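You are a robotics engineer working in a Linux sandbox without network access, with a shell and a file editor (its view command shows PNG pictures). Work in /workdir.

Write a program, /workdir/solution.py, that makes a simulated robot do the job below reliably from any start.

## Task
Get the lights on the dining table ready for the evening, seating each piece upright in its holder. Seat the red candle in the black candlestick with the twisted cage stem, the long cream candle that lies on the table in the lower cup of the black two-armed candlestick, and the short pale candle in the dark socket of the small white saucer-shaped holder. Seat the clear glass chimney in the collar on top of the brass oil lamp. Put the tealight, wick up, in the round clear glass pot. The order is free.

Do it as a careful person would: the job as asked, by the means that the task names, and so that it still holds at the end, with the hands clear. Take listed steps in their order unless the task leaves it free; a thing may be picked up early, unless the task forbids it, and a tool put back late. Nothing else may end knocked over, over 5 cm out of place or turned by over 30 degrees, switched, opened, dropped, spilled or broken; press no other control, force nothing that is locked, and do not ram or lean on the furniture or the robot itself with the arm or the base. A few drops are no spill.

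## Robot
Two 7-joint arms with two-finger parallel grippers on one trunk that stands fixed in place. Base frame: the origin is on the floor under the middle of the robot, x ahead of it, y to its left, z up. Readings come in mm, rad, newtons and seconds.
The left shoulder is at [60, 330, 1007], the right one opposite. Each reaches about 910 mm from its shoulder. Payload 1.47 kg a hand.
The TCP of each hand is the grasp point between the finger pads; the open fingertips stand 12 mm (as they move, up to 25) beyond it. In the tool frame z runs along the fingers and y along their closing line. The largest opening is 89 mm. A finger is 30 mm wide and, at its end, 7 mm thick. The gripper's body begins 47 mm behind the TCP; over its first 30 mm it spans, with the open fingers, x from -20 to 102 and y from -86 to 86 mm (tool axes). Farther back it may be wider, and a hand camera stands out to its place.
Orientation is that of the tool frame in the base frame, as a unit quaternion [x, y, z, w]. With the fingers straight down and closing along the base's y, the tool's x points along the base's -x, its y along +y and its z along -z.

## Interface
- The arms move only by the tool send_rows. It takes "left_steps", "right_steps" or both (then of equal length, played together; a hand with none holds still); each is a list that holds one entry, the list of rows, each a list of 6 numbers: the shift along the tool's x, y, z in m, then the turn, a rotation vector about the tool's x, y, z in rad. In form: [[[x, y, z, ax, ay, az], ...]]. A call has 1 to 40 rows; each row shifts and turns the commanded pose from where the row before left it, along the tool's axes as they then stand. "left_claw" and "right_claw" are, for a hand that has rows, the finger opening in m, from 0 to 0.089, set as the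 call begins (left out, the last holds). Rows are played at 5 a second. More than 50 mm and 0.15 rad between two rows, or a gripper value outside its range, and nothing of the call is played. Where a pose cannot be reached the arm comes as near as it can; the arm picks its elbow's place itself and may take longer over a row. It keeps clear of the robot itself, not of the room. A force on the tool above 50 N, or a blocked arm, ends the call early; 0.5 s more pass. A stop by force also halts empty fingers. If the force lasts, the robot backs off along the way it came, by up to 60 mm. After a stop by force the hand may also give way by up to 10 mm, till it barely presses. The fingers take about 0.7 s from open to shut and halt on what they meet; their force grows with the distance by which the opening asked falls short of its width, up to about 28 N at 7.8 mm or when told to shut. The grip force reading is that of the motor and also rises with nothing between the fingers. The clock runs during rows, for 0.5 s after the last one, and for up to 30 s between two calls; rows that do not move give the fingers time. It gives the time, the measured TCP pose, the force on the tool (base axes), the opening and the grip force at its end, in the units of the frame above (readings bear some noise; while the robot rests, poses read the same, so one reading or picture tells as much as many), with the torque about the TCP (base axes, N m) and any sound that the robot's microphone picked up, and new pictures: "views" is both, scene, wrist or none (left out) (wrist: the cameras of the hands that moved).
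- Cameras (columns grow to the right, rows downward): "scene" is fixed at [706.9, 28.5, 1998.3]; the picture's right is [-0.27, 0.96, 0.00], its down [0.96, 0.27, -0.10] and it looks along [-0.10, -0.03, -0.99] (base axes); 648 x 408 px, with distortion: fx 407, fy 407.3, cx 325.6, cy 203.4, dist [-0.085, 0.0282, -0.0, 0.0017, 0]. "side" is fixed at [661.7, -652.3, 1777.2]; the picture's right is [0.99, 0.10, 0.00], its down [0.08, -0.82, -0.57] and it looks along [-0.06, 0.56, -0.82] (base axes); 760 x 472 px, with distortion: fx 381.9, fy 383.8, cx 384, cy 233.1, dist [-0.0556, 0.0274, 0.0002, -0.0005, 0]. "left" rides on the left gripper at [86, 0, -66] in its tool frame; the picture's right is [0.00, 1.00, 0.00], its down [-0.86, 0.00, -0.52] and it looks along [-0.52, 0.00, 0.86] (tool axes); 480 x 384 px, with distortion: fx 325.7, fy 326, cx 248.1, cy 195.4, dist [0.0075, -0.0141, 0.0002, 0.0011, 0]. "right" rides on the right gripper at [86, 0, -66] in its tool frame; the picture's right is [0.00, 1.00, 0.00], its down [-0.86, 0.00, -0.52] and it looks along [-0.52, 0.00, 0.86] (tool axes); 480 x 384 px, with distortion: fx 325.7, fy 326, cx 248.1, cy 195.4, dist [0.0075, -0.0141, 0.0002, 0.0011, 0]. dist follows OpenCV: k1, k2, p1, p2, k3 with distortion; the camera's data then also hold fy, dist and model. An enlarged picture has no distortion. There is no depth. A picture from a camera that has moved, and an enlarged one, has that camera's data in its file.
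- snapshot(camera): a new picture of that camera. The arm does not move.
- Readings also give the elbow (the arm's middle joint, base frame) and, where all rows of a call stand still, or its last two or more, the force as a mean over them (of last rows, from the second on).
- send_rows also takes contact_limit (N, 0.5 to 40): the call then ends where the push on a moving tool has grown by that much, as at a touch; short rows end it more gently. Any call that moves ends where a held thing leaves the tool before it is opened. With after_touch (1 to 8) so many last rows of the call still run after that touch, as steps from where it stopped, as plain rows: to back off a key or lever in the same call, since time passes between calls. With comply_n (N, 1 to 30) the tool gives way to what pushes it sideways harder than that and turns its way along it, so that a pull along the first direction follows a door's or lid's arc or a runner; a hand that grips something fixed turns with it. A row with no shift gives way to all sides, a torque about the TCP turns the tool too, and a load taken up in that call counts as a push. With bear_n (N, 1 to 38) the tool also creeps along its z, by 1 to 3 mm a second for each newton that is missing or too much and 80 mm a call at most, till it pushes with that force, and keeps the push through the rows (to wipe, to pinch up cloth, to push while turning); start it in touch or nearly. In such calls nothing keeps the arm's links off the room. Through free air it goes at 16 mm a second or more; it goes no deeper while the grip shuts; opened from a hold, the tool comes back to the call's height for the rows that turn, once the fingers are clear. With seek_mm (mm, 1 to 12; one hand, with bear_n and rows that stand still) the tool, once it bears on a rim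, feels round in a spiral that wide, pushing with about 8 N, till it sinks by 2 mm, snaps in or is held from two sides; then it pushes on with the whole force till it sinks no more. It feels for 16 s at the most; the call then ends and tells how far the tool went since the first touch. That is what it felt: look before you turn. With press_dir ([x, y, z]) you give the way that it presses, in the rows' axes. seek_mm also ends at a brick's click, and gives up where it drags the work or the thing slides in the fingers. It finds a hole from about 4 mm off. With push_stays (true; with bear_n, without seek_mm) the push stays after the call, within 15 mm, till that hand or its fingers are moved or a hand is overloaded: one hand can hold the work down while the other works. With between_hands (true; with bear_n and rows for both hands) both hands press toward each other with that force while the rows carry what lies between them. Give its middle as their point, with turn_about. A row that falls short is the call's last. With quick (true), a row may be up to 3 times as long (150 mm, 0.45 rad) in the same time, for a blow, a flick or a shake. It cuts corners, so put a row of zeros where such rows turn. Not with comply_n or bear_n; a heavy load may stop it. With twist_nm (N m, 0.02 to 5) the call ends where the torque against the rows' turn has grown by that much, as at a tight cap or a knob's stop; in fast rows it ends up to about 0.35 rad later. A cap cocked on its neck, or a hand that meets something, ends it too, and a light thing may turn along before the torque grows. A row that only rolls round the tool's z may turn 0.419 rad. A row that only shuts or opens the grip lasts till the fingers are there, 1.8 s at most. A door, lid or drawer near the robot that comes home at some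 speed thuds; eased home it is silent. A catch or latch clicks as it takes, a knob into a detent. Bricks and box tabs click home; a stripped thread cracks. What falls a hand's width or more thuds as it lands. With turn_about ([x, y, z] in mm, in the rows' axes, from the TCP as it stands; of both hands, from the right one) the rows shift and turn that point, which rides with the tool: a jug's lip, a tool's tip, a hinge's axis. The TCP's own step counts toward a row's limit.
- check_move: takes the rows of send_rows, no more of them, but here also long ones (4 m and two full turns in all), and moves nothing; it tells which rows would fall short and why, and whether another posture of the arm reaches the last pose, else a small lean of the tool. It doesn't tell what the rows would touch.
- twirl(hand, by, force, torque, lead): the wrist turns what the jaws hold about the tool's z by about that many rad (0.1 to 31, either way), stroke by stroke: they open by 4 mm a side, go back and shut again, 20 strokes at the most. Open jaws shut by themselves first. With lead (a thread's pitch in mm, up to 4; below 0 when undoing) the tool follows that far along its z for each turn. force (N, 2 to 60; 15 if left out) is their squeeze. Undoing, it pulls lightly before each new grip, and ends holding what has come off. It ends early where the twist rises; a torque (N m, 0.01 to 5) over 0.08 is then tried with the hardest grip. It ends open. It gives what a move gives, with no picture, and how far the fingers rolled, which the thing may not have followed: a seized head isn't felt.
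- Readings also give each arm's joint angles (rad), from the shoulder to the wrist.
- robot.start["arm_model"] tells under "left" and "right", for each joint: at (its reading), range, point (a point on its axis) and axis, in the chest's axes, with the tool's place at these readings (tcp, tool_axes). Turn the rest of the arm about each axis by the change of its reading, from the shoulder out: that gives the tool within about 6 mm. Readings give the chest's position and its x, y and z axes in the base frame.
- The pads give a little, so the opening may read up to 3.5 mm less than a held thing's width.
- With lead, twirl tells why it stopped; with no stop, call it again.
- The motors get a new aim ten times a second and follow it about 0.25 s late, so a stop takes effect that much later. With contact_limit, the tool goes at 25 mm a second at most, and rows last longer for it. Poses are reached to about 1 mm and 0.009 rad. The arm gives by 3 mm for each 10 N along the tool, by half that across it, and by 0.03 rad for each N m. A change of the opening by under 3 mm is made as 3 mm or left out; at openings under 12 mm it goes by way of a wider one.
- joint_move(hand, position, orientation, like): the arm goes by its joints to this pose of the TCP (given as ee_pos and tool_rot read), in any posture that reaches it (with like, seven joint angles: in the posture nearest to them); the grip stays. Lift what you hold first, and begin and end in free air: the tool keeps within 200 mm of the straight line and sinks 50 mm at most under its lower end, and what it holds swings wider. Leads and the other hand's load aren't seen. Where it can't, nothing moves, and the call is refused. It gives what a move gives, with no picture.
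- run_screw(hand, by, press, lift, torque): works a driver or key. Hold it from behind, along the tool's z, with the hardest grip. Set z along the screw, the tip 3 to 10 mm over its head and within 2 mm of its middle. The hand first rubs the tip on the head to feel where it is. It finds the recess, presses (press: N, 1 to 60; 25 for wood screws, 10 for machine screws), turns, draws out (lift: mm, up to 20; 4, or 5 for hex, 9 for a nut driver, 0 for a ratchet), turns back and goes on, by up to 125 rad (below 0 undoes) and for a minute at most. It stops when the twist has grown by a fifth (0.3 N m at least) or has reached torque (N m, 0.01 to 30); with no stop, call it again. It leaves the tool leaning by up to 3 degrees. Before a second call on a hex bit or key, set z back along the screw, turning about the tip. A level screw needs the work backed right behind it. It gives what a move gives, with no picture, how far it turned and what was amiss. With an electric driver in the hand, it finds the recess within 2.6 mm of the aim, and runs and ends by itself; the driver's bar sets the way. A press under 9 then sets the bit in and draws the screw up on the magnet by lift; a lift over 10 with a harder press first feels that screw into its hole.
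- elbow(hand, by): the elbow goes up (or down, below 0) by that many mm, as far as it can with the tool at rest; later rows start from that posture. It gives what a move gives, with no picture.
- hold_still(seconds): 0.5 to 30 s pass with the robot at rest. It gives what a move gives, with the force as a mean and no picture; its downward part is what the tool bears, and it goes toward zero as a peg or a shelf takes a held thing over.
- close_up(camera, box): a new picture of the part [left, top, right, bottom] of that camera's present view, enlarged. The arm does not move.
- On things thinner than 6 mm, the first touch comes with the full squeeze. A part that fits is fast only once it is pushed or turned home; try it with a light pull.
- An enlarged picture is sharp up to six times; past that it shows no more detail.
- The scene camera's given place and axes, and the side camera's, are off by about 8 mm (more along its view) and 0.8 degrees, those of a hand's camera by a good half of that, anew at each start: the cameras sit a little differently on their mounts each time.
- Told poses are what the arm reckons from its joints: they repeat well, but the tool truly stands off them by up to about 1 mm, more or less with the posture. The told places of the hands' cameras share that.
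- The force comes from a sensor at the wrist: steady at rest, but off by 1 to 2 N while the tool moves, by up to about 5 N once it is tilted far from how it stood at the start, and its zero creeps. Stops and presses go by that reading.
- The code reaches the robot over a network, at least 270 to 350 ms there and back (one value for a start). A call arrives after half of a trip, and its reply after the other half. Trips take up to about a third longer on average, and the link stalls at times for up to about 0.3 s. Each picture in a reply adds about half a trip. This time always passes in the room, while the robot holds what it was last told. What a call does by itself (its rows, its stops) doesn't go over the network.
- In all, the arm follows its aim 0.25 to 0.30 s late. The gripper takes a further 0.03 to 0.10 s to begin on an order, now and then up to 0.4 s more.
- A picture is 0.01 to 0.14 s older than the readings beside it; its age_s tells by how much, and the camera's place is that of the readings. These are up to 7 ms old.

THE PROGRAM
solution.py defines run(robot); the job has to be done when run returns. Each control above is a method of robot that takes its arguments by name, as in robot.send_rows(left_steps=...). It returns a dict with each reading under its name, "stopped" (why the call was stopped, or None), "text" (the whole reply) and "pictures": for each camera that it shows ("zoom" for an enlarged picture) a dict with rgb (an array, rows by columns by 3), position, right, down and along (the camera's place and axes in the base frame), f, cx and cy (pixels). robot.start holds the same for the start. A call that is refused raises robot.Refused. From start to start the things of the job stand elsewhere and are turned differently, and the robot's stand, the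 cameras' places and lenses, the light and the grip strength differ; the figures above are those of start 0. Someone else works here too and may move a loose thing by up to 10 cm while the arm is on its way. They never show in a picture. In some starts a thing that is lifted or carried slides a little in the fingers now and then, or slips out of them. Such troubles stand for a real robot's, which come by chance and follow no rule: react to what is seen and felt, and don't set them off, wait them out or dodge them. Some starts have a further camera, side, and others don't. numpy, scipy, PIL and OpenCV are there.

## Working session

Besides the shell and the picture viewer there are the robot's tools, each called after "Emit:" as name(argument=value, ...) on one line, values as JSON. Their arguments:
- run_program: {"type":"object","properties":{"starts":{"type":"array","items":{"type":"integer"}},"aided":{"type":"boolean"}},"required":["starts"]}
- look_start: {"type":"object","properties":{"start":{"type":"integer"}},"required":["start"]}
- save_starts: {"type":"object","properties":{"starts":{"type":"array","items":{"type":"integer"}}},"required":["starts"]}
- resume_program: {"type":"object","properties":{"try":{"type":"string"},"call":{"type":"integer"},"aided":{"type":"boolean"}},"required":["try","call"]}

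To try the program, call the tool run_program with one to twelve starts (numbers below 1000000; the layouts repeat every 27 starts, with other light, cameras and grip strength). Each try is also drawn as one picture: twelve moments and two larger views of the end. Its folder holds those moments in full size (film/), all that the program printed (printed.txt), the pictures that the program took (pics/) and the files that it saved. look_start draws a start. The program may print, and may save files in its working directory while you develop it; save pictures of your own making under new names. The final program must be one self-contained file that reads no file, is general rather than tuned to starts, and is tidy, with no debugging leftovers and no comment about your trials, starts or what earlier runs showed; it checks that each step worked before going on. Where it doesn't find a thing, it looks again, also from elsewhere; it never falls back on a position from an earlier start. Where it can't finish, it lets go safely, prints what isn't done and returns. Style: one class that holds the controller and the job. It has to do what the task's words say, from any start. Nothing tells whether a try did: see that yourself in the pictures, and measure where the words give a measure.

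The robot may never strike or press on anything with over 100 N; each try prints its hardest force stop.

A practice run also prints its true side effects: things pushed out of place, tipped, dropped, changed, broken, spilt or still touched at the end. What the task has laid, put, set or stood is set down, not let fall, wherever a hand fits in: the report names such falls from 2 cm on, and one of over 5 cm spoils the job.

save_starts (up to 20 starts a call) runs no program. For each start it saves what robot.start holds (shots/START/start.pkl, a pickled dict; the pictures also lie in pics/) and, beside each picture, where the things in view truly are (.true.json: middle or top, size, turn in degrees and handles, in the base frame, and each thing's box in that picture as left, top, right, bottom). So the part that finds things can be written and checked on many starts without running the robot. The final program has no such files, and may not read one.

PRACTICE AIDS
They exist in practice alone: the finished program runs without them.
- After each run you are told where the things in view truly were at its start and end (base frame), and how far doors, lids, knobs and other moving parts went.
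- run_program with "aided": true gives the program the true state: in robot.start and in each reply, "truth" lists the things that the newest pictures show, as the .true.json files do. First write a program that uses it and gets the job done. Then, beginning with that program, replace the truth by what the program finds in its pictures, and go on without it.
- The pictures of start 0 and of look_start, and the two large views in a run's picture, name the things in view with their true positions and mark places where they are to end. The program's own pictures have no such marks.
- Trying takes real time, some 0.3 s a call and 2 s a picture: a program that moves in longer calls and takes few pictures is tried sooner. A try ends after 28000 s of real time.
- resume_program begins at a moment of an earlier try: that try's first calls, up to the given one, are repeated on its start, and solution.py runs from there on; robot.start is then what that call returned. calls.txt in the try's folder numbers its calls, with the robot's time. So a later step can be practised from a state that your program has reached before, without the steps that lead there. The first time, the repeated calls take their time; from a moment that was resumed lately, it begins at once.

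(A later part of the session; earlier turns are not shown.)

View /workdir/v/a152.png

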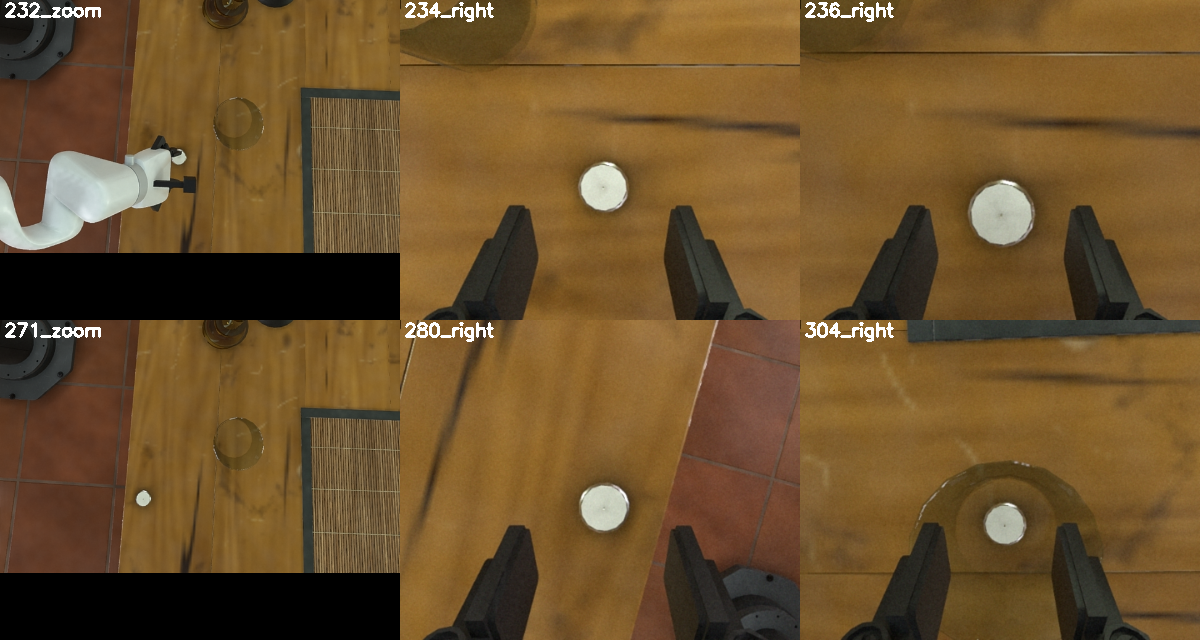

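View /workdir/v/a154.png

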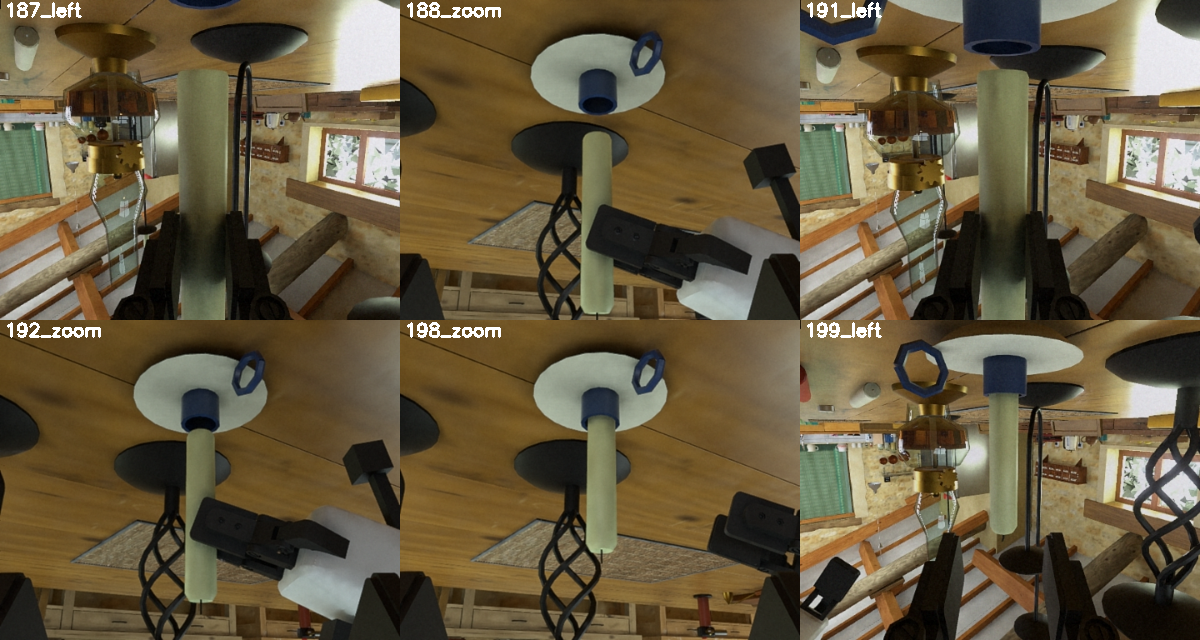

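Emit:
run_program(starts=[158,159,160,161,162,163,164,165])

```text
start 158: the program ran to its end; ended at 444 s after 221 calls; force stops 0; side effects: none; picture: runs/046_start158/film.png
truly, at the start (base frame, mm): spare candle middle [580.0, -20.0, 770.0], turned 180.0 degrees; twisted candlestick socket top [860.0, 300.0, 995.0], turned 180.0 degrees; spare candle middle [660.0, -100.0, 770.0], turned 180.0 degrees; twin candlestick low socket top [834.0, 118.0, 1006.0], turned 180.0 degrees; candle middle [590.0, 345.0, 770.0], turned 180.0 degrees; chamberstick socket top [710.0, 240.0, 772.0], turned 120.0 degrees; lamp chimney middle [572.0, 207.0, 845.0], turned 22.0 degrees; lamp gallery top [740.0, 0.0, 900.0], turned 180.0 degrees; tealight middle [612.0, -210.0, 767.0], turned -23.0 degrees; glass pot top [831.0, -377.0, 768.0], turned 38.0 degrees
truly, at the end (base frame, mm): spare candle middle [860.0, 299.0, 1095.0], turned 79.0 degrees; twisted candlestick socket top [860.0, 300.0, 995.0], turned 180.0 degrees; spare candle middle [833.0, 118.0, 1106.0], turned 58.0 degrees; twin candlestick low socket top [834.0, 118.0, 1006.0], turned 180.0 degrees; candle middle [711.0, 239.0, 837.0], turned 39.0 degrees; chamberstick socket top [710.0, 240.0, 772.0], turned 120.0 degrees; lamp chimney middle [740.0, -1.0, 985.0], turned 65.0 degrees; lamp gallery top [740.0, 0.0, 900.0], turned 180.0 degrees; tealight middle [839.0, -378.0, 775.0], turned -94.0 degrees; glass pot top [830.0, -378.0, 768.0], turned 38.0 degrees
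truly, parts that move: lamp wick wheel turns from 0 (shut) to 90 (open) degrees: 0 at the start, 0 to 0 on the way, 0 at the end
All five pieces are seated.

start 159: the program ran to its end; ended at 448 s after 219 calls; force stops 0; side effects: none; picture: runs/046_start159/film.png
truly, at the start (base frame, mm): spare candle middle [580.0, 30.0, 770.0], turned 180.0 degrees; twisted candlestick socket top [860.0, 350.0, 995.0], turned 180.0 degrees; spare candle middle [660.0, -50.0, 770.0], turned 180.0 degrees; twin candlestick low socket top [834.0, 168.0, 1006.0], turned 180.0 degrees; candle middle [590.0, 395.0, 770.0], turned 180.0 degrees; chamberstick socket top [710.0, 290.0, 772.0], turned 120.0 degrees; lamp chimney middle [584.0, 245.0, 845.0], turned -102.0 degrees; lamp gallery top [740.0, 50.0, 900.0], turned 180.0 degrees; tealight middle [581.0, -232.0, 767.0], turned 88.0 degrees; glass pot top [861.0, -228.0, 768.0], turned -154.0 degrees
truly, at the end (base frame, mm): spare candle middle [860.0, 350.0, 1095.0], turned 75.0 degrees; twisted candlestick socket top [860.0, 350.0, 995.0], turned 180.0 degrees; spare candle middle [833.0, 168.0, 1106.0], turned 62.0 degrees; twin candlestick low socket top [834.0, 168.0, 1006.0], turned 180.0 degrees; candle middle [711.0, 290.0, 837.0], turned 38.0 degrees; chamberstick socket top [710.0, 290.0, 772.0], turned 120.0 degrees; lamp chimney middle [740.0, 49.0, 985.0], turned -67.0 degrees; lamp gallery top [740.0, 50.0, 900.0], turned 180.0 degrees; tealight middle [870.0, -225.0, 775.0], turned 4.0 degrees; glass pot top [860.0, -227.0, 768.0], turned -154.0 degrees
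truly, parts that move: lamp wick wheel turns from 0 (shut) to 90 (open) degrees: 0 at the start, 0 to 0 on the way, 0 at the end
All five pieces are seated.

start 160: the program ran to its end; ended at 603 s after 285 calls; force stops 0; side effects: tealight tipped; tealight was dropped, not set down; picture: runs/046_start160/film.png
truly, at the start (base frame, mm): spare candle middle [630.0, 30.0, 770.0], turned 180.0 degrees; twisted candlestick socket top [910.0, 350.0, 995.0], turned 180.0 degrees; spare candle middle [710.0, -50.0, 770.0], turned 180.0 degrees; twin candlestick low socket top [884.0, 167.0, 1006.0], turned 180.0 degrees; candle middle [640.0, 395.0, 770.0], turned 180.0 degrees; chamberstick socket top [760.0, 290.0, 772.0], turned 120.0 degrees; lamp chimney middle [604.0, 190.0, 845.0], turned -67.0 degrees; lamp gallery top [790.0, 50.0, 900.0], turned 180.0 degrees; tealight middle [760.0, -100.0, 767.0], turned 137.0 degrees; glass pot top [910.0, -293.0, 768.0], turned -125.0 degrees
truly, at the end (base frame, mm): spare candle middle [910.0, 350.0, 1095.0], turned 84.0 degrees; twisted candlestick socket top [910.0, 350.0, 995.0], turned 180.0 degrees; spare candle middle [883.0, 168.0, 1106.0], turned 63.0 degrees; twin candlestick low socket top [884.0, 167.0, 1006.0], turned 180.0 degrees; candle middle [760.0, 291.0, 837.0], turned 38.0 degrees; chamberstick socket top [760.0, 290.0, 772.0], turned 120.0 degrees; lamp chimney middle [789.0, 50.0, 985.0], turned -29.0 degrees; lamp gallery top [790.0, 50.0, 900.0], turned 180.0 degrees; tealight middle [912.0, -309.0, 787.0], turned 1.0 degrees; glass pot top [910.0, -293.0, 768.0], turned -125.0 degrees
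truly, parts that move: lamp wick wheel turns from 0 (shut) to 90 (open) degrees: 0 at the start, 0 to 0 on the way, 0 at the end
Setback: the short candle slipped out of the fingers
Setback: the tealight slipped out of the fingers
Setback: the tealight has tipped over in the pot, where the fingers do not reach it
Setback: the tealight has tipped over in the pot, where the fingers do not reach it
Not seated: tealight

start 161: the program ran to its end; ended at 449 s after 219 calls; force stops 0; side effects: none; picture: runs/046_start161/film.png
truly, at the start (base frame, mm): spare candle middle [580.0, -70.0, 770.0], turned 180.0 degrees; twisted candlestick socket top [860.0, 250.0, 995.0], turned 180.0 degrees; spare candle middle [660.0, -150.0, 770.0], turned 180.0 degrees; twin candlestick low socket top [834.0, 68.0, 1006.0], turned 180.0 degrees; candle middle [590.0, 295.0, 770.0], turned 180.0 degrees; chamberstick socket top [710.0, 190.0, 772.0], turned 120.0 degrees; lamp chimney middle [723.0, 68.0, 845.0], turned 28.0 degrees; lamp gallery top [740.0, -50.0, 900.0], turned 180.0 degrees; tealight middle [768.0, -398.0, 767.0], turned 80.0 degrees; glass pot top [658.0, -358.0, 768.0], turned 15.0 degrees
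truly, at the end (base frame, mm): spare candle middle [860.0, 251.0, 1095.0], turned 68.0 degrees; twisted candlestick socket top [860.0, 250.0, 995.0], turned 180.0 degrees; spare candle middle [833.0, 68.0, 1106.0], turned 54.0 degrees; twin candlestick low socket top [834.0, 68.0, 1006.0], turned 180.0 degrees; candle middle [710.0, 189.0, 837.0], turned 30.0 degrees; chamberstick socket top [710.0, 190.0, 772.0], turned 120.0 degrees; lamp chimney middle [741.0, -52.0, 985.0], turned 47.0 degrees; lamp gallery top [740.0, -50.0, 900.0], turned 180.0 degrees; tealight middle [669.0, -357.0, 775.0], turned 81.0 degrees; glass pot top [659.0, -358.0, 768.0], turned 15.0 degrees
truly, parts that move: lamp wick wheel turns from 0 (shut) to 90 (open) degrees: 0 at the start, 0 to 0 on the way, 0 at the end
All five pieces are seated.

start 162: the program ran to its end; ended at 476 s after 231 calls; force stops 0; side effects: none; picture: runs/046_start162/film.png
truly, at the start (base frame, mm): spare candle middle [580.0, -20.0, 770.0], turned 180.0 degrees; twisted candlestick socket top [860.0, 300.0, 995.0], turned 180.0 degrees; spare candle middle [660.0, -100.0, 770.0], turned 180.0 degrees; twin candlestick low socket top [834.0, 118.0, 1006.0], turned 180.0 degrees; candle middle [590.0, 345.0, 770.0], turned 180.0 degrees; chamberstick socket top [710.0, 240.0, 772.0], turned 120.0 degrees; lamp chimney middle [647.0, 130.0, 845.0], turned -56.0 degrees; lamp gallery top [740.0, 0.0, 900.0], turned 180.0 degrees; tealight middle [764.0, -450.0, 767.0], turned 3.0 degrees; glass pot top [862.0, -274.0, 768.0], turned 130.0 degrees
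truly, at the end (base frame, mm): spare candle middle [860.0, 300.0, 1095.0], turned 70.0 degrees; twisted candlestick socket top [860.0, 300.0, 995.0], turned 180.0 degrees; spare candle middle [834.0, 118.0, 1106.0], turned 65.0 degrees; twin candlestick low socket top [834.0, 118.0, 1006.0], turned 180.0 degrees; candle middle [711.0, 240.0, 837.0], turned 30.0 degrees; chamberstick socket top [710.0, 240.0, 772.0], turned 120.0 degrees; lamp chimney middle [741.0, 0.0, 985.0], turned -20.0 degrees; lamp gallery top [740.0, 0.0, 900.0], turned 180.0 degrees; tealight middle [871.0, -268.0, 775.0], turned 19.0 degrees; glass pot top [861.0, -272.0, 768.0], turned 130.0 degrees
truly, parts that move: lamp wick wheel turns from 0 (shut) to 90 (open) degrees: 0 at the start, 0 to 0 on the way, 0 at the end
All five pieces are seated.

start 163: the program ran to its end; ended at 622 s after 310 calls; force stops 0; side effects: none; picture: runs/046_start163/film.png
truly, at the start (base frame, mm): spare candle middle [580.0, 30.0, 770.0], turned 180.0 degrees; twisted candlestick socket top [860.0, 350.0, 995.0], turned 180.0 degrees; spare candle middle [660.0, -50.0, 770.0], turned 180.0 degrees; twin candlestick low socket top [834.0, 168.0, 1006.0], turned 180.0 degrees; candle middle [590.0, 395.0, 770.0], turned 180.0 degrees; chamberstick socket top [710.0, 290.0, 772.0], turned 120.0 degrees; lamp chimney middle [586.0, 191.0, 845.0], turned 98.0 degrees; lamp gallery top [740.0, 50.0, 900.0], turned 180.0 degrees; tealight middle [574.0, -297.0, 767.0], turned 124.0 degrees; glass pot top [871.0, -251.0, 768.0], turned 97.0 degrees
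truly, at the end (base frame, mm): spare candle middle [860.0, 350.0, 1095.0], turned 76.0 degrees; twisted candlestick socket top [860.0, 350.0, 995.0], turned 180.0 degrees; spare candle middle [834.0, 168.0, 1106.0], turned 63.0 degrees; twin candlestick low socket top [834.0, 168.0, 1006.0], turned 180.0 degrees; candle middle [710.0, 289.0, 837.0], turned 38.0 degrees; chamberstick socket top [710.0, 290.0, 772.0], turned 120.0 degrees; lamp chimney middle [742.0, 51.0, 985.0], turned 146.0 degrees; lamp gallery top [740.0, 50.0, 900.0], turned 180.0 degrees; tealight middle [880.0, -257.0, 775.0], turned -110.0 degrees; glass pot top [871.0, -251.0, 768.0], turned 98.0 degrees
truly, parts that move: lamp wick wheel turns from 0 (shut) to 90 (open) degrees: 0 at the start, 0 to 0 on the way, 0 at the end
Setback: the tealight slipped out of the fingers
All five pieces are seated.

start 164: the program ran to its end; ended at 446 s after 222 calls; force stops 0; side effects: none; picture: runs/046_start164/film.png
truly, at the start (base frame, mm): spare candle middle [580.0, -20.0, 770.0], turned 180.0 degrees; twisted candlestick socket top [860.0, 300.0, 995.0], turned 180.0 degrees; spare candle middle [660.0, -100.0, 770.0], turned 180.0 degrees; twin candlestick low socket top [834.0, 118.0, 1006.0], turned 180.0 degrees; candle middle [590.0, 345.0, 770.0], turned 180.0 degrees; chamberstick socket top [710.0, 240.0, 772.0], turned 120.0 degrees; lamp chimney middle [693.0, 115.0, 845.0], turned -134.0 degrees; lamp gallery top [740.0, 0.0, 900.0], turned 180.0 degrees; tealight middle [599.0, -286.0, 767.0], turned 178.0 degrees; glass pot top [801.0, -354.0, 768.0], turned 9.0 degrees
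truly, at the end (base frame, mm): spare candle middle [861.0, 299.0, 1095.0], turned 72.0 degrees; twisted candlestick socket top [860.0, 300.0, 995.0], turned 180.0 degrees; spare candle middle [833.0, 119.0, 1106.0], turned 59.0 degrees; twin candlestick low socket top [834.0, 118.0, 1006.0], turned 180.0 degrees; candle middle [709.0, 241.0, 837.0], turned 34.0 degrees; chamberstick socket top [710.0, 240.0, 772.0], turned 120.0 degrees; lamp chimney middle [740.0, 1.0, 985.0], turned -110.0 degrees; lamp gallery top [740.0, 0.0, 900.0], turned 180.0 degrees; tealight middle [808.0, -346.0, 775.0], turned 165.0 degrees; glass pot top [801.0, -353.0, 768.0], turned 9.0 degrees
truly, parts that move: lamp wick wheel turns from 0 (shut) to 90 (open) degrees: 0 at the start, 0 to 0 on the way, 0 at the end
All five pieces are seated.

start 165: the program ran to its end; ended at 600 s after 306 calls; force stops 0; side effects: none; picture: runs/046_start165/film.png
truly, at the start (base frame, mm): spare candle middle [630.0, 30.0, 770.0], turned -180.0 degrees; twisted candlestick socket top [910.0, 350.0, 995.0], turned -180.0 degrees; spare candle middle [710.0, -50.0, 770.0], turned -180.0 degrees; twin candlestick low socket top [884.0, 168.0, 1006.0], turned 180.0 degrees; candle middle [640.0, 395.0, 770.0], turned -180.0 degrees; chamberstick socket top [760.0, 290.0, 772.0], turned 120.0 degrees; lamp chimney middle [722.0, 174.0, 845.0], turned 99.0 degrees; lamp gallery top [790.0, 50.0, 900.0], turned 180.0 degrees; tealight middle [857.0, -319.0, 767.0], turned -141.0 degrees; glass pot top [860.0, -210.0, 768.0], turned 180.0 degrees
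truly, at the end (base frame, mm): spare candle middle [909.0, 351.0, 1095.0], turned 89.0 degrees; twisted candlestick socket top [910.0, 350.0, 995.0], turned 180.0 degrees; spare candle middle [883.0, 168.0, 1106.0], turned 63.0 degrees; twin candlestick low socket top [884.0, 168.0, 1006.0], turned -180.0 degrees; candle middle [760.0, 291.0, 837.0], turned 2.0 degrees; chamberstick socket top [760.0, 290.0, 772.0], turned 120.0 degrees; lamp chimney middle [788.0, 49.0, 985.0], turned 117.0 degrees; lamp gallery top [790.0, 50.0, 900.0], turned 180.0 degrees; tealight middle [868.0, -207.0, 775.0], turned -159.0 degrees; glass pot top [860.0, -210.0, 768.0], turned 179.0 degrees
truly, parts that move: lamp wick wheel turns from 0 (shut) to 90 (open) degrees: 0 at the start, 0 to 0 on the way, 0 at the end
Setback: the short candle slipped out of the fingers
Setback: the short candle slipped out of the fingers
All five pieces are seated.
```

```bash
cd /workdir; sed -n 232,290p runs/046_start160/calls.txt | cut -c1-200 | tr '\n' ';'; echo; ls runs/046_start160/pics | grep png | tail -34 | tr '\n' ' '
```

```text
232 489.8 s close_up;233 490.3 s close_up;234 493.5 s send_rows;235 495.7 s joint_move;236 497.9 s joint_move;237 498.2 s close_up;238 498.7 s close_up;239 499.3 s snapshot;240 502.4 s send_rows;241 502.7 s snapshot;242 505.2 s send_rows;243 507.4 s send_rows;244 509.3 s send_rows;245 511.4 s send_rows;246 512.8 s joint_move;247 514.1 s joint_move;248 514.4 s close_up;249 515.0 s close_up;250 515.5 s snapshot;251 519.0 s send_rows;252 522.6 s joint_move;253 525.3 s send_rows;254 528.1 s joint_move;255 528.5 s snapshot;256 531.4 s joint_move;257 531.8 s snapshot;258 534.1 s joint_move;259 534.4 s snapshot;260 537.4 s joint_move;261 537.8 s snapshot;262 540.7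 s joint_move;263 541.1 s snapshot;264 543.6 s joint_move;265 545.9 s joint_move;266 549.1 s send_rows;267 551.7 s joint_move;268 552.1 s snapshot;269 555.0 s joint_move;270 555.4 s snapshot;271 557.6 s joint_move;272 558.0 s snapshot;273 561.0 s joint_move;274 561.4 s snapshot;275 564.5 s joint_move;276 564.9 s snapshot;277 567.4 s joint_move;278 569.7 s joint_move;279 570.1 s close_up;280 570.6 s close_up;281 601.1 s close_up;282 601.7 s close_up;283 602.2 s close_up;284 602.8 s close_up;
251_zoom.png 252_zoom.png 253_left.png 257_left.png 258_zoom.png 260_left.png 261_zoom.png 267_zoom.png 268_left.png 272_zoom.png 273_zoom.png 277_zoom.png 278_zoom.png 279_right.png 281_right.png 288_zoom.png 289_zoom.png 290_right.png 296_left.png 298_left.png 300_left.png 302_left.png 304_left.png 310_right.png 312_right.png 314_right.png 316_right.png 318_right.png 321_zoom.png 322_zoom.png 323_zoom.png 325_zoom.png 326_zoom.png 327_zoom.png 
```

View /workdir/runs/046_start160/film.png

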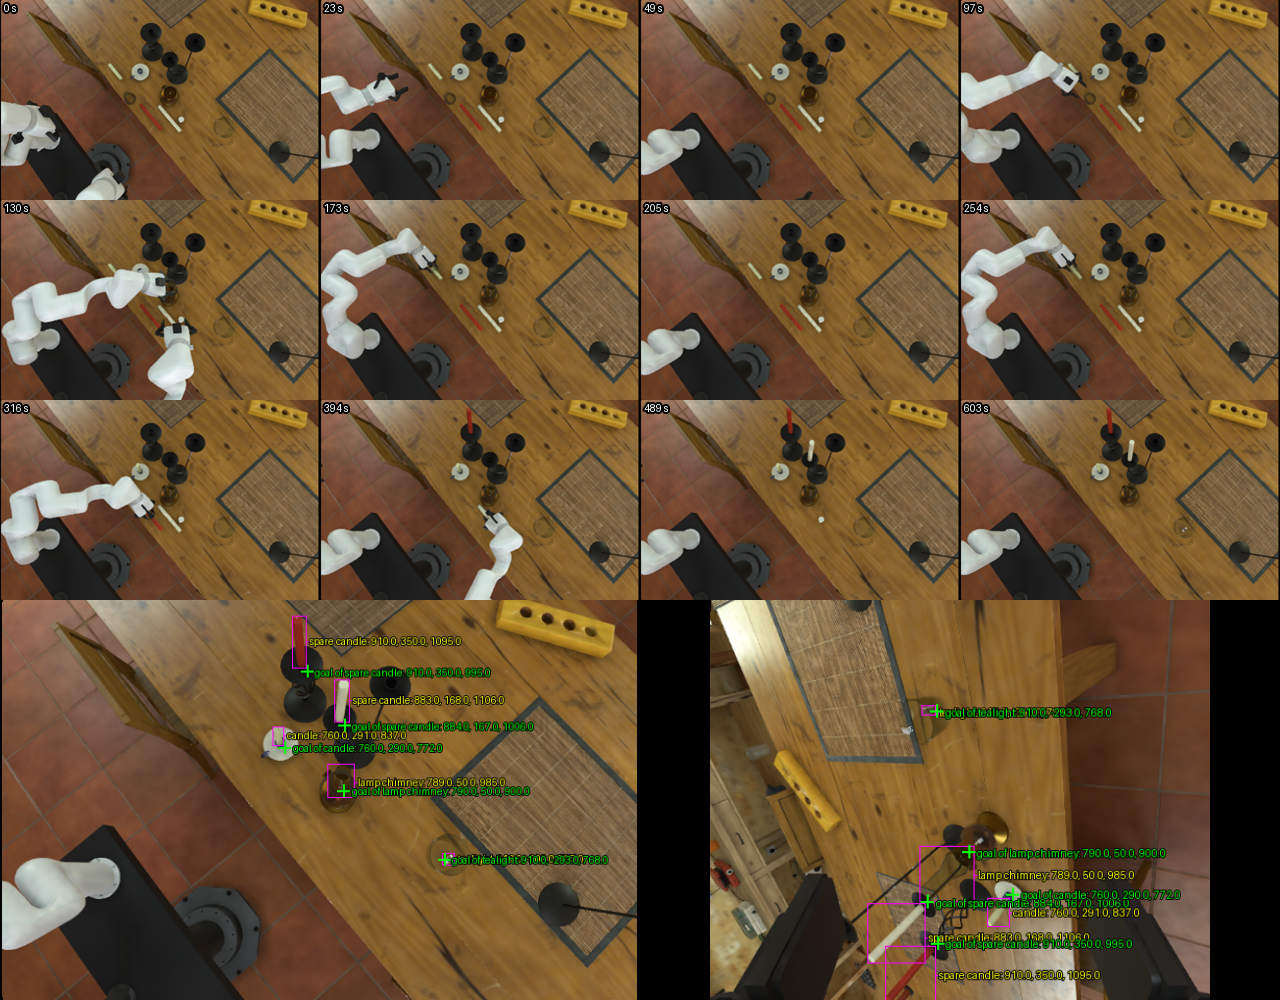

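```bash
cd /workdir && python3 - <<'E'
import cv2,numpy as np
def m(d,fs,out):
    ims=[]
    for f in fs:
        im=cv2.imread(f'runs/{d}/pics/{f}.png'); h=384; w=480; k=min(w/im.shape[1],h/im.shape[0]); im=cv2.resize(im,None,fx=k,fy=k)
        c=np.zeros((h,w,3),np.uint8); c[:im.shape[0],:im.shape[1]]=im[:h,:w]; cv2.putText(c,f,(4,16),0,.6,(255,255,255),2); ims.append(c)
    cv2.imwrite(out,np.vstack([np.hstack(ims[i:i+2]) for i in range(0,len(ims),2)]))
m('046_start160',['281_right','290_right','288_zoom','321_zoom'],'v/a160.png')
E
grep -n "" runs/046_start163/calls.txt | sed -n 195,215p | cut -d: -f2 | tr '\n' ';'
```

```text
195 404.1 s snapshot;196 407.3 s send_rows;197 407.6 s snapshot;198 410.9 s send_rows;199 412.9 s send_rows;200 414.6 s send_rows;201 416.7 s send_rows;202 418.3 s joint_move;203 420.4 s joint_move;204 423.1 s send_rows;205 425.9 s joint_move;206 426.3 s snapshot;207 429.2 s joint_move;208 429.5 s snapshot;209 431.6 s joint_move;210 432.0 s snapshot;211 434.9 s joint_move;212 435.2 s snapshot;213 438.3 s joint_move;214 438.6 s snapshot;215 441.1 s joint_move;
```

View /workdir/v/a160.png

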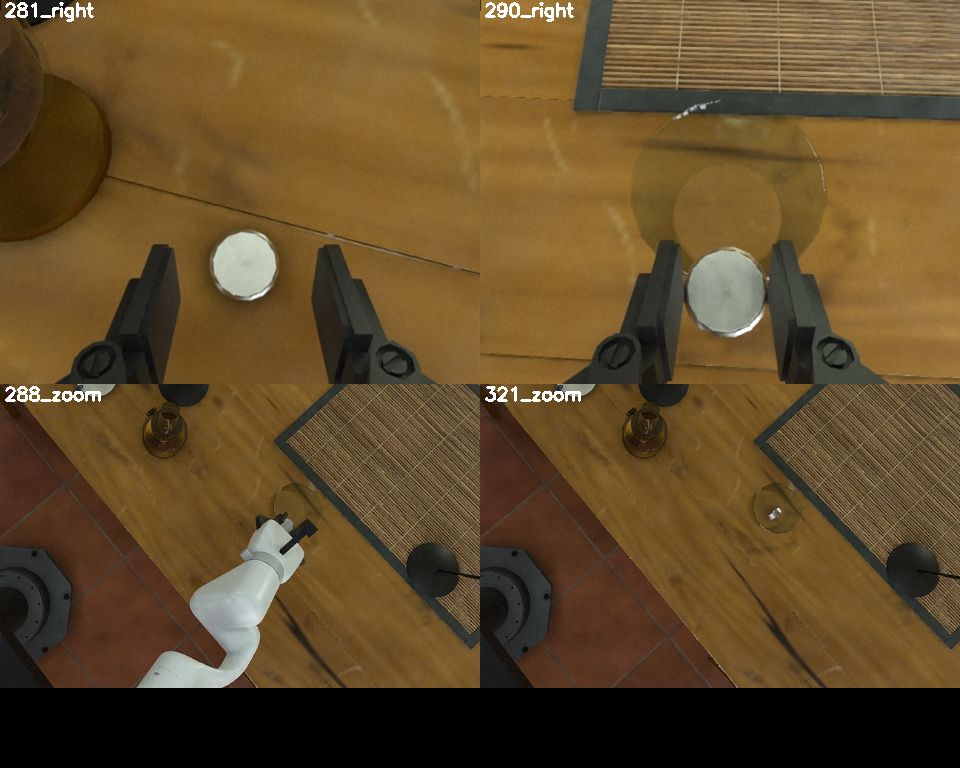

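```bash
cd /workdir && cat src/1kin.py | sed -n 1,240p; cat rec.py
```

```text
    # ---------------------------------------------------------------- kinematics

    def read_arm(self, hand):
        model = self.state["arm_model"][hand]
        chest = np.array(self.state["chest position"])
        axes = np.array(self.state["chest axes"]).T
        return dict(at=np.array(model["at"]), range=np.array(model["range"]),
                    point=np.array(model["point"]) @ axes.T + chest,
                    axis=unit(np.array(model["axis"]) @ axes.T),
                    tcp=axes @ model["tcp"] + chest, tool=axes @ np.array(model["tool_axes"]).T)

    def forward(self, hand, joints):
        """TCP, tool axes, joint points and joint axes for rows of joint angles."""
        arm = self.arms[hand]
        joints = np.atleast_2d(joints)
        turn, shift = np.tile(np.eye(3), (len(joints), 1, 1)), np.zeros((len(joints), 3))
        points, axes = [], []
        for point, axis, angle in zip(arm["point"], arm["axis"], (joints - arm["at"]).T):
            points.append(turn @ point + shift)
            axes.append(turn @ axis)
            turn = turn @ turned(angle[:, None] * axis)
            shift = points[-1] - turn @ point
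        return turn @ arm["tcp"] + shift, turn @ arm["tool"], np.stack(points, 1), np.stack(axes, 1)

    def inverse(self, hand, place, axes, seeds, steps=60):
        """Joint angles for rows of poses, and for each a cost that is infinite where it is out of reach."""
        low, high = self.arms[hand]["range"].T
        joints = np.array(seeds, float)
        for step in range(steps + 1):
            tcp, tool, points, hinges = self.forward(hand, joints)
            twist = Rotation.from_matrix(axes @ tool.transpose(0, 2, 1)).as_rotvec()
            error = np.hstack([(place - tcp) / 300, twist])
            jacobian = np.concatenate([np.cross(hinges, tcp[:, None] - points) / 300, hinges], 2)
            square = jacobian.transpose(0, 2, 1) @ jacobian
            cramp = np.maximum(joints - high + 0.45, 0) - np.maximum(low + 0.45 - joints, 0)
            if step == steps:
                break
            drift = -0.6 * cramp - (joints - REST) * [0.02, 0.03, 0.02, 0, 0.01, 0, 0]
            drift *= step < steps - 10
            wanted = error - np.einsum("nij,ni->nj", jacobian, drift)
            change = drift + (jacobian @ np.linalg.solve(square + 1e-3 * np.eye(6), wanted[..., None]))[..., 0]
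            change /= np.maximum(1, np.abs(change).max(1, keepdims=True) / 0.35)
            joints = np.clip(joints + change, low + 0.06, high - 0.06)
        agility = np.sqrt(np.abs(np.linalg.eigvalsh(square)[:, 0]))
        cost = (12 * (cramp ** 2).sum(1) + 12 * np.maximum(0.2 - agility, 0)
                + ((joints - REST) ** 2) @ [0.08, 0.15, 0.08, 0, 0.05, 0, 0])
        return joints, np.where((np.linalg.norm(error, axis=1) < 2e-3) & (agility > 0.04), cost, np.inf)

    def joints(self, hand):
        return np.array(self.state[hand + "_joint angles"])

    def pose(self, hand):
        """The tool's pose, made to agree with the place given with the hand's last picture."""
        offset, twist = self.bias[hand]
        return (self.state[hand + "_ee_pos"] + offset,
                twist @ Rotation.from_quat(self.state[hand + "_tool_rot"]).as_matrix())

    def gap(self, hand):
        return self.state[hand + "_finger_gap"]

    # ---------------------------------------------------------------- clearance

    def arm_spheres(self, hand, joints, gap, load):
        """Spheres round the arm, the gripper and its load; the first few are the fingertips."""
        tcp, tool, points, hinges = self.forward(hand, joints)
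        tip, side, knuckle = fingertip(gap), gap / 2, 46 + 0.35 * gap
        half = [(8, side + 5, tip - 8, 9), (-8, side + 5, tip - 8, 9), (0, side + 6, tip - 24, 16),
                (0, side + 10, tip - 42, 16), (0, knuckle, -38 - 0.33 * gap, 14), (0, 28, -72, 28),
                (0, 14, -105, 40)]
        local = [(x, s * y, z, r) for x, y, z, r in half for s in (1, -1)]
        local += [(0, 0, -72, 28), (0, 0, -145, 43), (0, 0, -190, 45), (0, 0, -240, 52),
                  (95, 0, -95, 22), (62, 0, -118, 14), (-48, 0, -111, 28)]
        if load is not None:
            piece = PIECES[load["name"]]
            radius = piece["radius"]
            for along in np.linspace(min(radius, piece["length"] / 2) - load["sag"], piece["length"] - radius / 2, 9):
                slim = load["name"] == "chimney" and along > 80
                local.append((*(load["foot"] + along * load["axis"]), 21 if slim else radius + 1))
        local = np.array(local)
        centres = [tcp[:, None] + local[:, :3] @ tool.transpose(0, 2, 1)]
        radii = list(local[:, 3])
        shoulder, elbow, wrist = points[:, 1], points[:, 3], points[:, 5]
        forearm = hinges[:, 4] * np.sign(((wrist - elbow) * hinges[:, 4]).sum(1, keepdims=True))
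        links = [(wrist + s * 35 * hinges[:, 5], 56) for s in (1, -1)]
        links += [(wrist - back * forearm, 60) for back in (70, 140, 210, 280)]
        links += [(elbow + s * 35 * hinges[:, 3], 66) for s in (1, -1)]
        links += [(shoulder + part * (elbow - shoulder), 70) for part in (0, 0.35, 0.7)]
        centres.append(np.stack([centre for centre, _ in links], 1))
        return np.concatenate(centres, 1), np.array(radii + [radius for _, radius in links])

    def cylinders(self, name):
        """Upright cylinders (x, y, radius, bottom, top) that enclose a thing."""
        foot, axis = self.things[name]["foot"], self.things[name]["axis"]
        if name in HOLDERS:
            parts = [(foot, *part) for part in HOLDERS[name]["bulk"]]
            if name == "twin stick":
                way = self.things[name]["way"]
                parts += [(foot + TWIN_FOOT * way, 69, 0, 100), (foot + TWIN_HIGH * way, 18, 25, 425),
                          (foot + TWIN_HIGH * way, 44, 425, 455)]
        elif axis[2] > 0.999:
            parts = [(foot, PIECES[name]["radius"] + 1, 0, PIECES[name]["length"] + 8)]
        else:
            radius = PIECES[name]["radius"]
            parts = [(foot + along * axis, radius + 2, -radius, radius)
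                     for along in np.linspace(5, PIECES[name]["length"], 12)]
        return [(at[0], at[1], radius, at[2] + bottom, at[2] + top) for at, radius, bottom, top in parts]

    def room_boxes(self):
        """The table, the robot's trunk, the chairs' backs and the ends of the table, which are kept out of."""
        edge, top = self.table_edge, self.table
        return np.array([[(edge, -2000, top - 120), (2000, 2000, top)],
                         [(-160, -490, 0), (190, 490, 760)],
                         [(-170, -50, 0), (-40, 50, 2000)],
                         [(edge - 180, 440, 0), (edge - 15, 2000, top + 160)],
                         [(edge - 180, -2000, 0), (edge - 15, -620, top + 160)],
                         [(900, -2000, 0), (2000, -600, 2000)],
                         *([] if self.things else UNSEEN)], float)

    def distance_to(self, names, points):
        """How far each point is from the nearest of these things."""
        parts = [part for name in names for part in self.cylinders(name)]
        if not parts:
            return np.full(points.shape[:-1], np.inf)
        x, y, radius, bottom, top = np.array(parts).T
        beside = np.hypot(points[..., :1] - x, points[..., 1:2] - y) - radius
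        beyond = np.maximum(bottom - points[..., 2:], points[..., 2:] - top)
        return np.hypot(np.maximum(beside, 0), np.maximum(beyond, 0)).min(-1)

    def standing(self, *but):
        """The names of the things that no hand holds."""
        carried = [load["name"] for load in self.held.values() if load]
        return [name for name in self.things if name not in (*carried, *but)]

    def clearance(self, hand, joints, gap=None, load="held", skip=None, touch=None):
        """For rows of joint angles, the least distance of arm and load from anything else.

        The thing named by skip does not count; the fingers and the load may meet the one named by touch.
        """
        load = self.held[hand] if isinstance(load, str) else load
        centres, radii = self.arm_spheres(hand, joints, self.gap(hand) if gap is None else gap, load)
        working = np.r_[0:8, 21:len(radii) - 11]
        boxes = self.room_boxes()
        outside = np.maximum(boxes[:, 0] - centres[:, :, None], centres[:, :, None] - boxes[:, 1])
        distance = np.linalg.norm(np.maximum(outside, 0), axis=3)
        if touch:
            distance[:, working, 0] = np.inf
        names = self.standing(skip, touch, load and load["name"])
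        distance = np.minimum(distance.min(2), self.distance_to(names, centres))
        if touch in self.things and touch != skip:
            touched = self.distance_to([touch], centres)
            touched[:, working] = np.inf
            distance = np.minimum(distance, touched)
        other = OTHER[hand]
        theirs, their_radii = self.arm_spheres(other, self.joints(other), self.gap(other), self.held[other])
        between = np.linalg.norm(centres[:, :, None] - theirs[0, 8:], axis=3) - their_radii[8:] - 20
        distance = np.minimum(distance, between.min(2)) - radii
        own = np.linalg.norm(centres[:, :-11, None] - centres[:, None, -8:], axis=3) - radii[-8:] - radii[:-11, None]
        own[:, 15:18, :3] = np.inf
        return np.minimum(distance.min(1), own.min((1, 2)) + 15)

    def postures(self, hand, poses, near=None, **room):
        """For each pose the best joint angles, preferably near the given ones, and their cost."""
        near = self.joints(hand) if near is None else near
        seeds = [near] + [(swing, 0.1, -0.6 * swing, 1.6, 0, 1.0, roll)
                          for swing in (-0.7, 0.7) for roll in (-2.4, 0, 2.4)]
        count = len(seeds)
        place = np.repeat([pose[0] for pose in poses], count, 0)
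        axes = np.repeat([pose[1] for pose in poses], count, 0)
        joints, cost = self.inverse(hand, place, axes, np.tile(seeds, (len(poses), 1)))
        free = np.full(len(joints), -np.inf)
        reached = np.isfinite(cost)
        if reached.any():
            free[reached] = self.clearance(hand, joints[reached], **room)
        cost = np.where(free > 2, cost + np.maximum(25 - free, 0) * 0.08, np.inf)
        cost += 0.25 * np.linalg.norm((joints - near) * JOINT_WEIGHT, axis=1)
        best = cost.reshape(-1, count).argmin(1) + count * np.arange(len(poses))
        return joints[best], cost[best]

    def line_is_free(self, hand, joints, start, end, margin=2.0, **room):
        """Whether the tool can go straight from one pose to another, beginning near these joint angles."""
        parts = np.linspace(0, 1, int(np.linalg.norm(end[0] - start[0]) / 15) + 2)
        twist = Rotation.from_matrix(start[1].T @ end[1]).as_rotvec()
        place = start[0] + parts[:, None] * (end[0] - start[0])
        axes = start[1] @ turned(parts[:, None] * twist)
        path, cost = self.inverse(hand, place, axes, np.tile(joints, (len(parts), 1)), steps=20)
        return bool(np.isfinite(cost).all() and np.abs(np.diff(path, axis=0)).max() < 0.4
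                    and self.clearance(hand, path, **room).min() > margin)

    def find_path(self, hand, goal, margin, over_table):
        """Joint-space waypoints to the goal through a small random road map, or None."""
        start, load = self.joints(hand), self.held[hand]
        ends = np.array([start, goal])
        end_room = self.clearance(hand, ends)

        def allowed(joints):
            away = np.linalg.norm((joints[:, None] - ends) * JOINT_WEIGHT, axis=2)
            good = self.clearance(hand, joints) > np.minimum(margin, (end_room - 3 + 40 * away).min(1))
            if load and over_table:
                tcp, tool = self.forward(hand, np.vstack([ends, joints]))[:2]
                middle = tcp + tool @ (load["foot"] + load["axis"] * PIECES[load["name"]]["length"] / 2)
                rise = (tool @ load["axis"])[:, 2]
                good &= middle[2:, 0] > min(self.table_edge + 40, middle[:2, 0].min() - 8)
                good &= middle[2:, 2] < middle[:2, 2].max() + 70
                good &= rise[2:] > rise[:2].min() - 0.12
            return good

        def passable(a, b):
            joints = np.linspace(a, b, int(np.abs((b - a) * JOINT_WEIGHT).max() / 0.025) + 3)
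            tcp = self.forward(hand, joints)[0]
            bow = np.linalg.norm(tcp - np.linspace(tcp[0], tcp[-1], len(tcp)), axis=1).max()
            return bow < 150 and tcp[:, 2].min() > min(tcp[0, 2], tcp[-1, 2]) - 35 and allowed(joints[1:-1]).all()

        if passable(start, goal):
            return [goal]
        low, high = self.arms[hand]["range"].T
        count = 400
        nodes = start + self.random.uniform(-0.05, 1.05, (count, 1)).clip(0, 1) * (goal - start)
        nodes += self.random.uniform(0, 1, (count, 1)) ** 3 * (REST - nodes) * [1, 1, 1, 1, 0.5, 0.5, 0]
        nodes += self.random.normal(size=(count, 7)) * self.random.uniform(0.03, 0.35, (count, 1))
        nodes = np.clip(nodes, low + 0.15, high - 0.15)
        nodes = np.vstack([ends, nodes[allowed(nodes)][:150]])
        length = np.linalg.norm((nodes[:, None] - nodes) * JOINT_WEIGHT, axis=2)
        length = length + 0.15 * length ** 2 + 0.25
        checked = set()
        for _ in range(500):
            total, before = dijkstra(length, indices=0, return_predecessors=True)
            if not np.isfinite(total[1]):
                break
            route = [1]
            while route[0] != 0:
                route.insert(0, before[route[0]])
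            for a, b in zip(route, route[1:]):
                if (a, b) not in checked and not passable(nodes[a], nodes[b]):
                    length[a, b] = length[b, a] = 0
                    break
                checked.add((a, b))
            else:
                return list(nodes[route[1:]])
        return None

import pickle
class Rec:
    """Wraps the robot and logs all calls."""
    def __init__(s,r): s._r=r; s.start=r.start; s.Refused=r.Refused; s._f=open('log.pkl','wb'); pickle.dump(('start',{},r.start),s._f); s._f.flush(); s.n=0
    def __getattr__(s,n):
        def f(**kw):
            try: rep=getattr(s._r,n)(**kw)
            except s._r.Refused as e:
                pickle.dump((n,kw,str(e)),s._f); s._f.flush(); s.n+=1; raise
            s.n+=1; pickle.dump((n,kw,rep),s._f); s._f.flush(); return rep
        return f
def read(path):
    out=[]
    with open(path,'rb') as f:
        while True:
            try: out.append(pickle.load(f))
            except EOFError: return out
```

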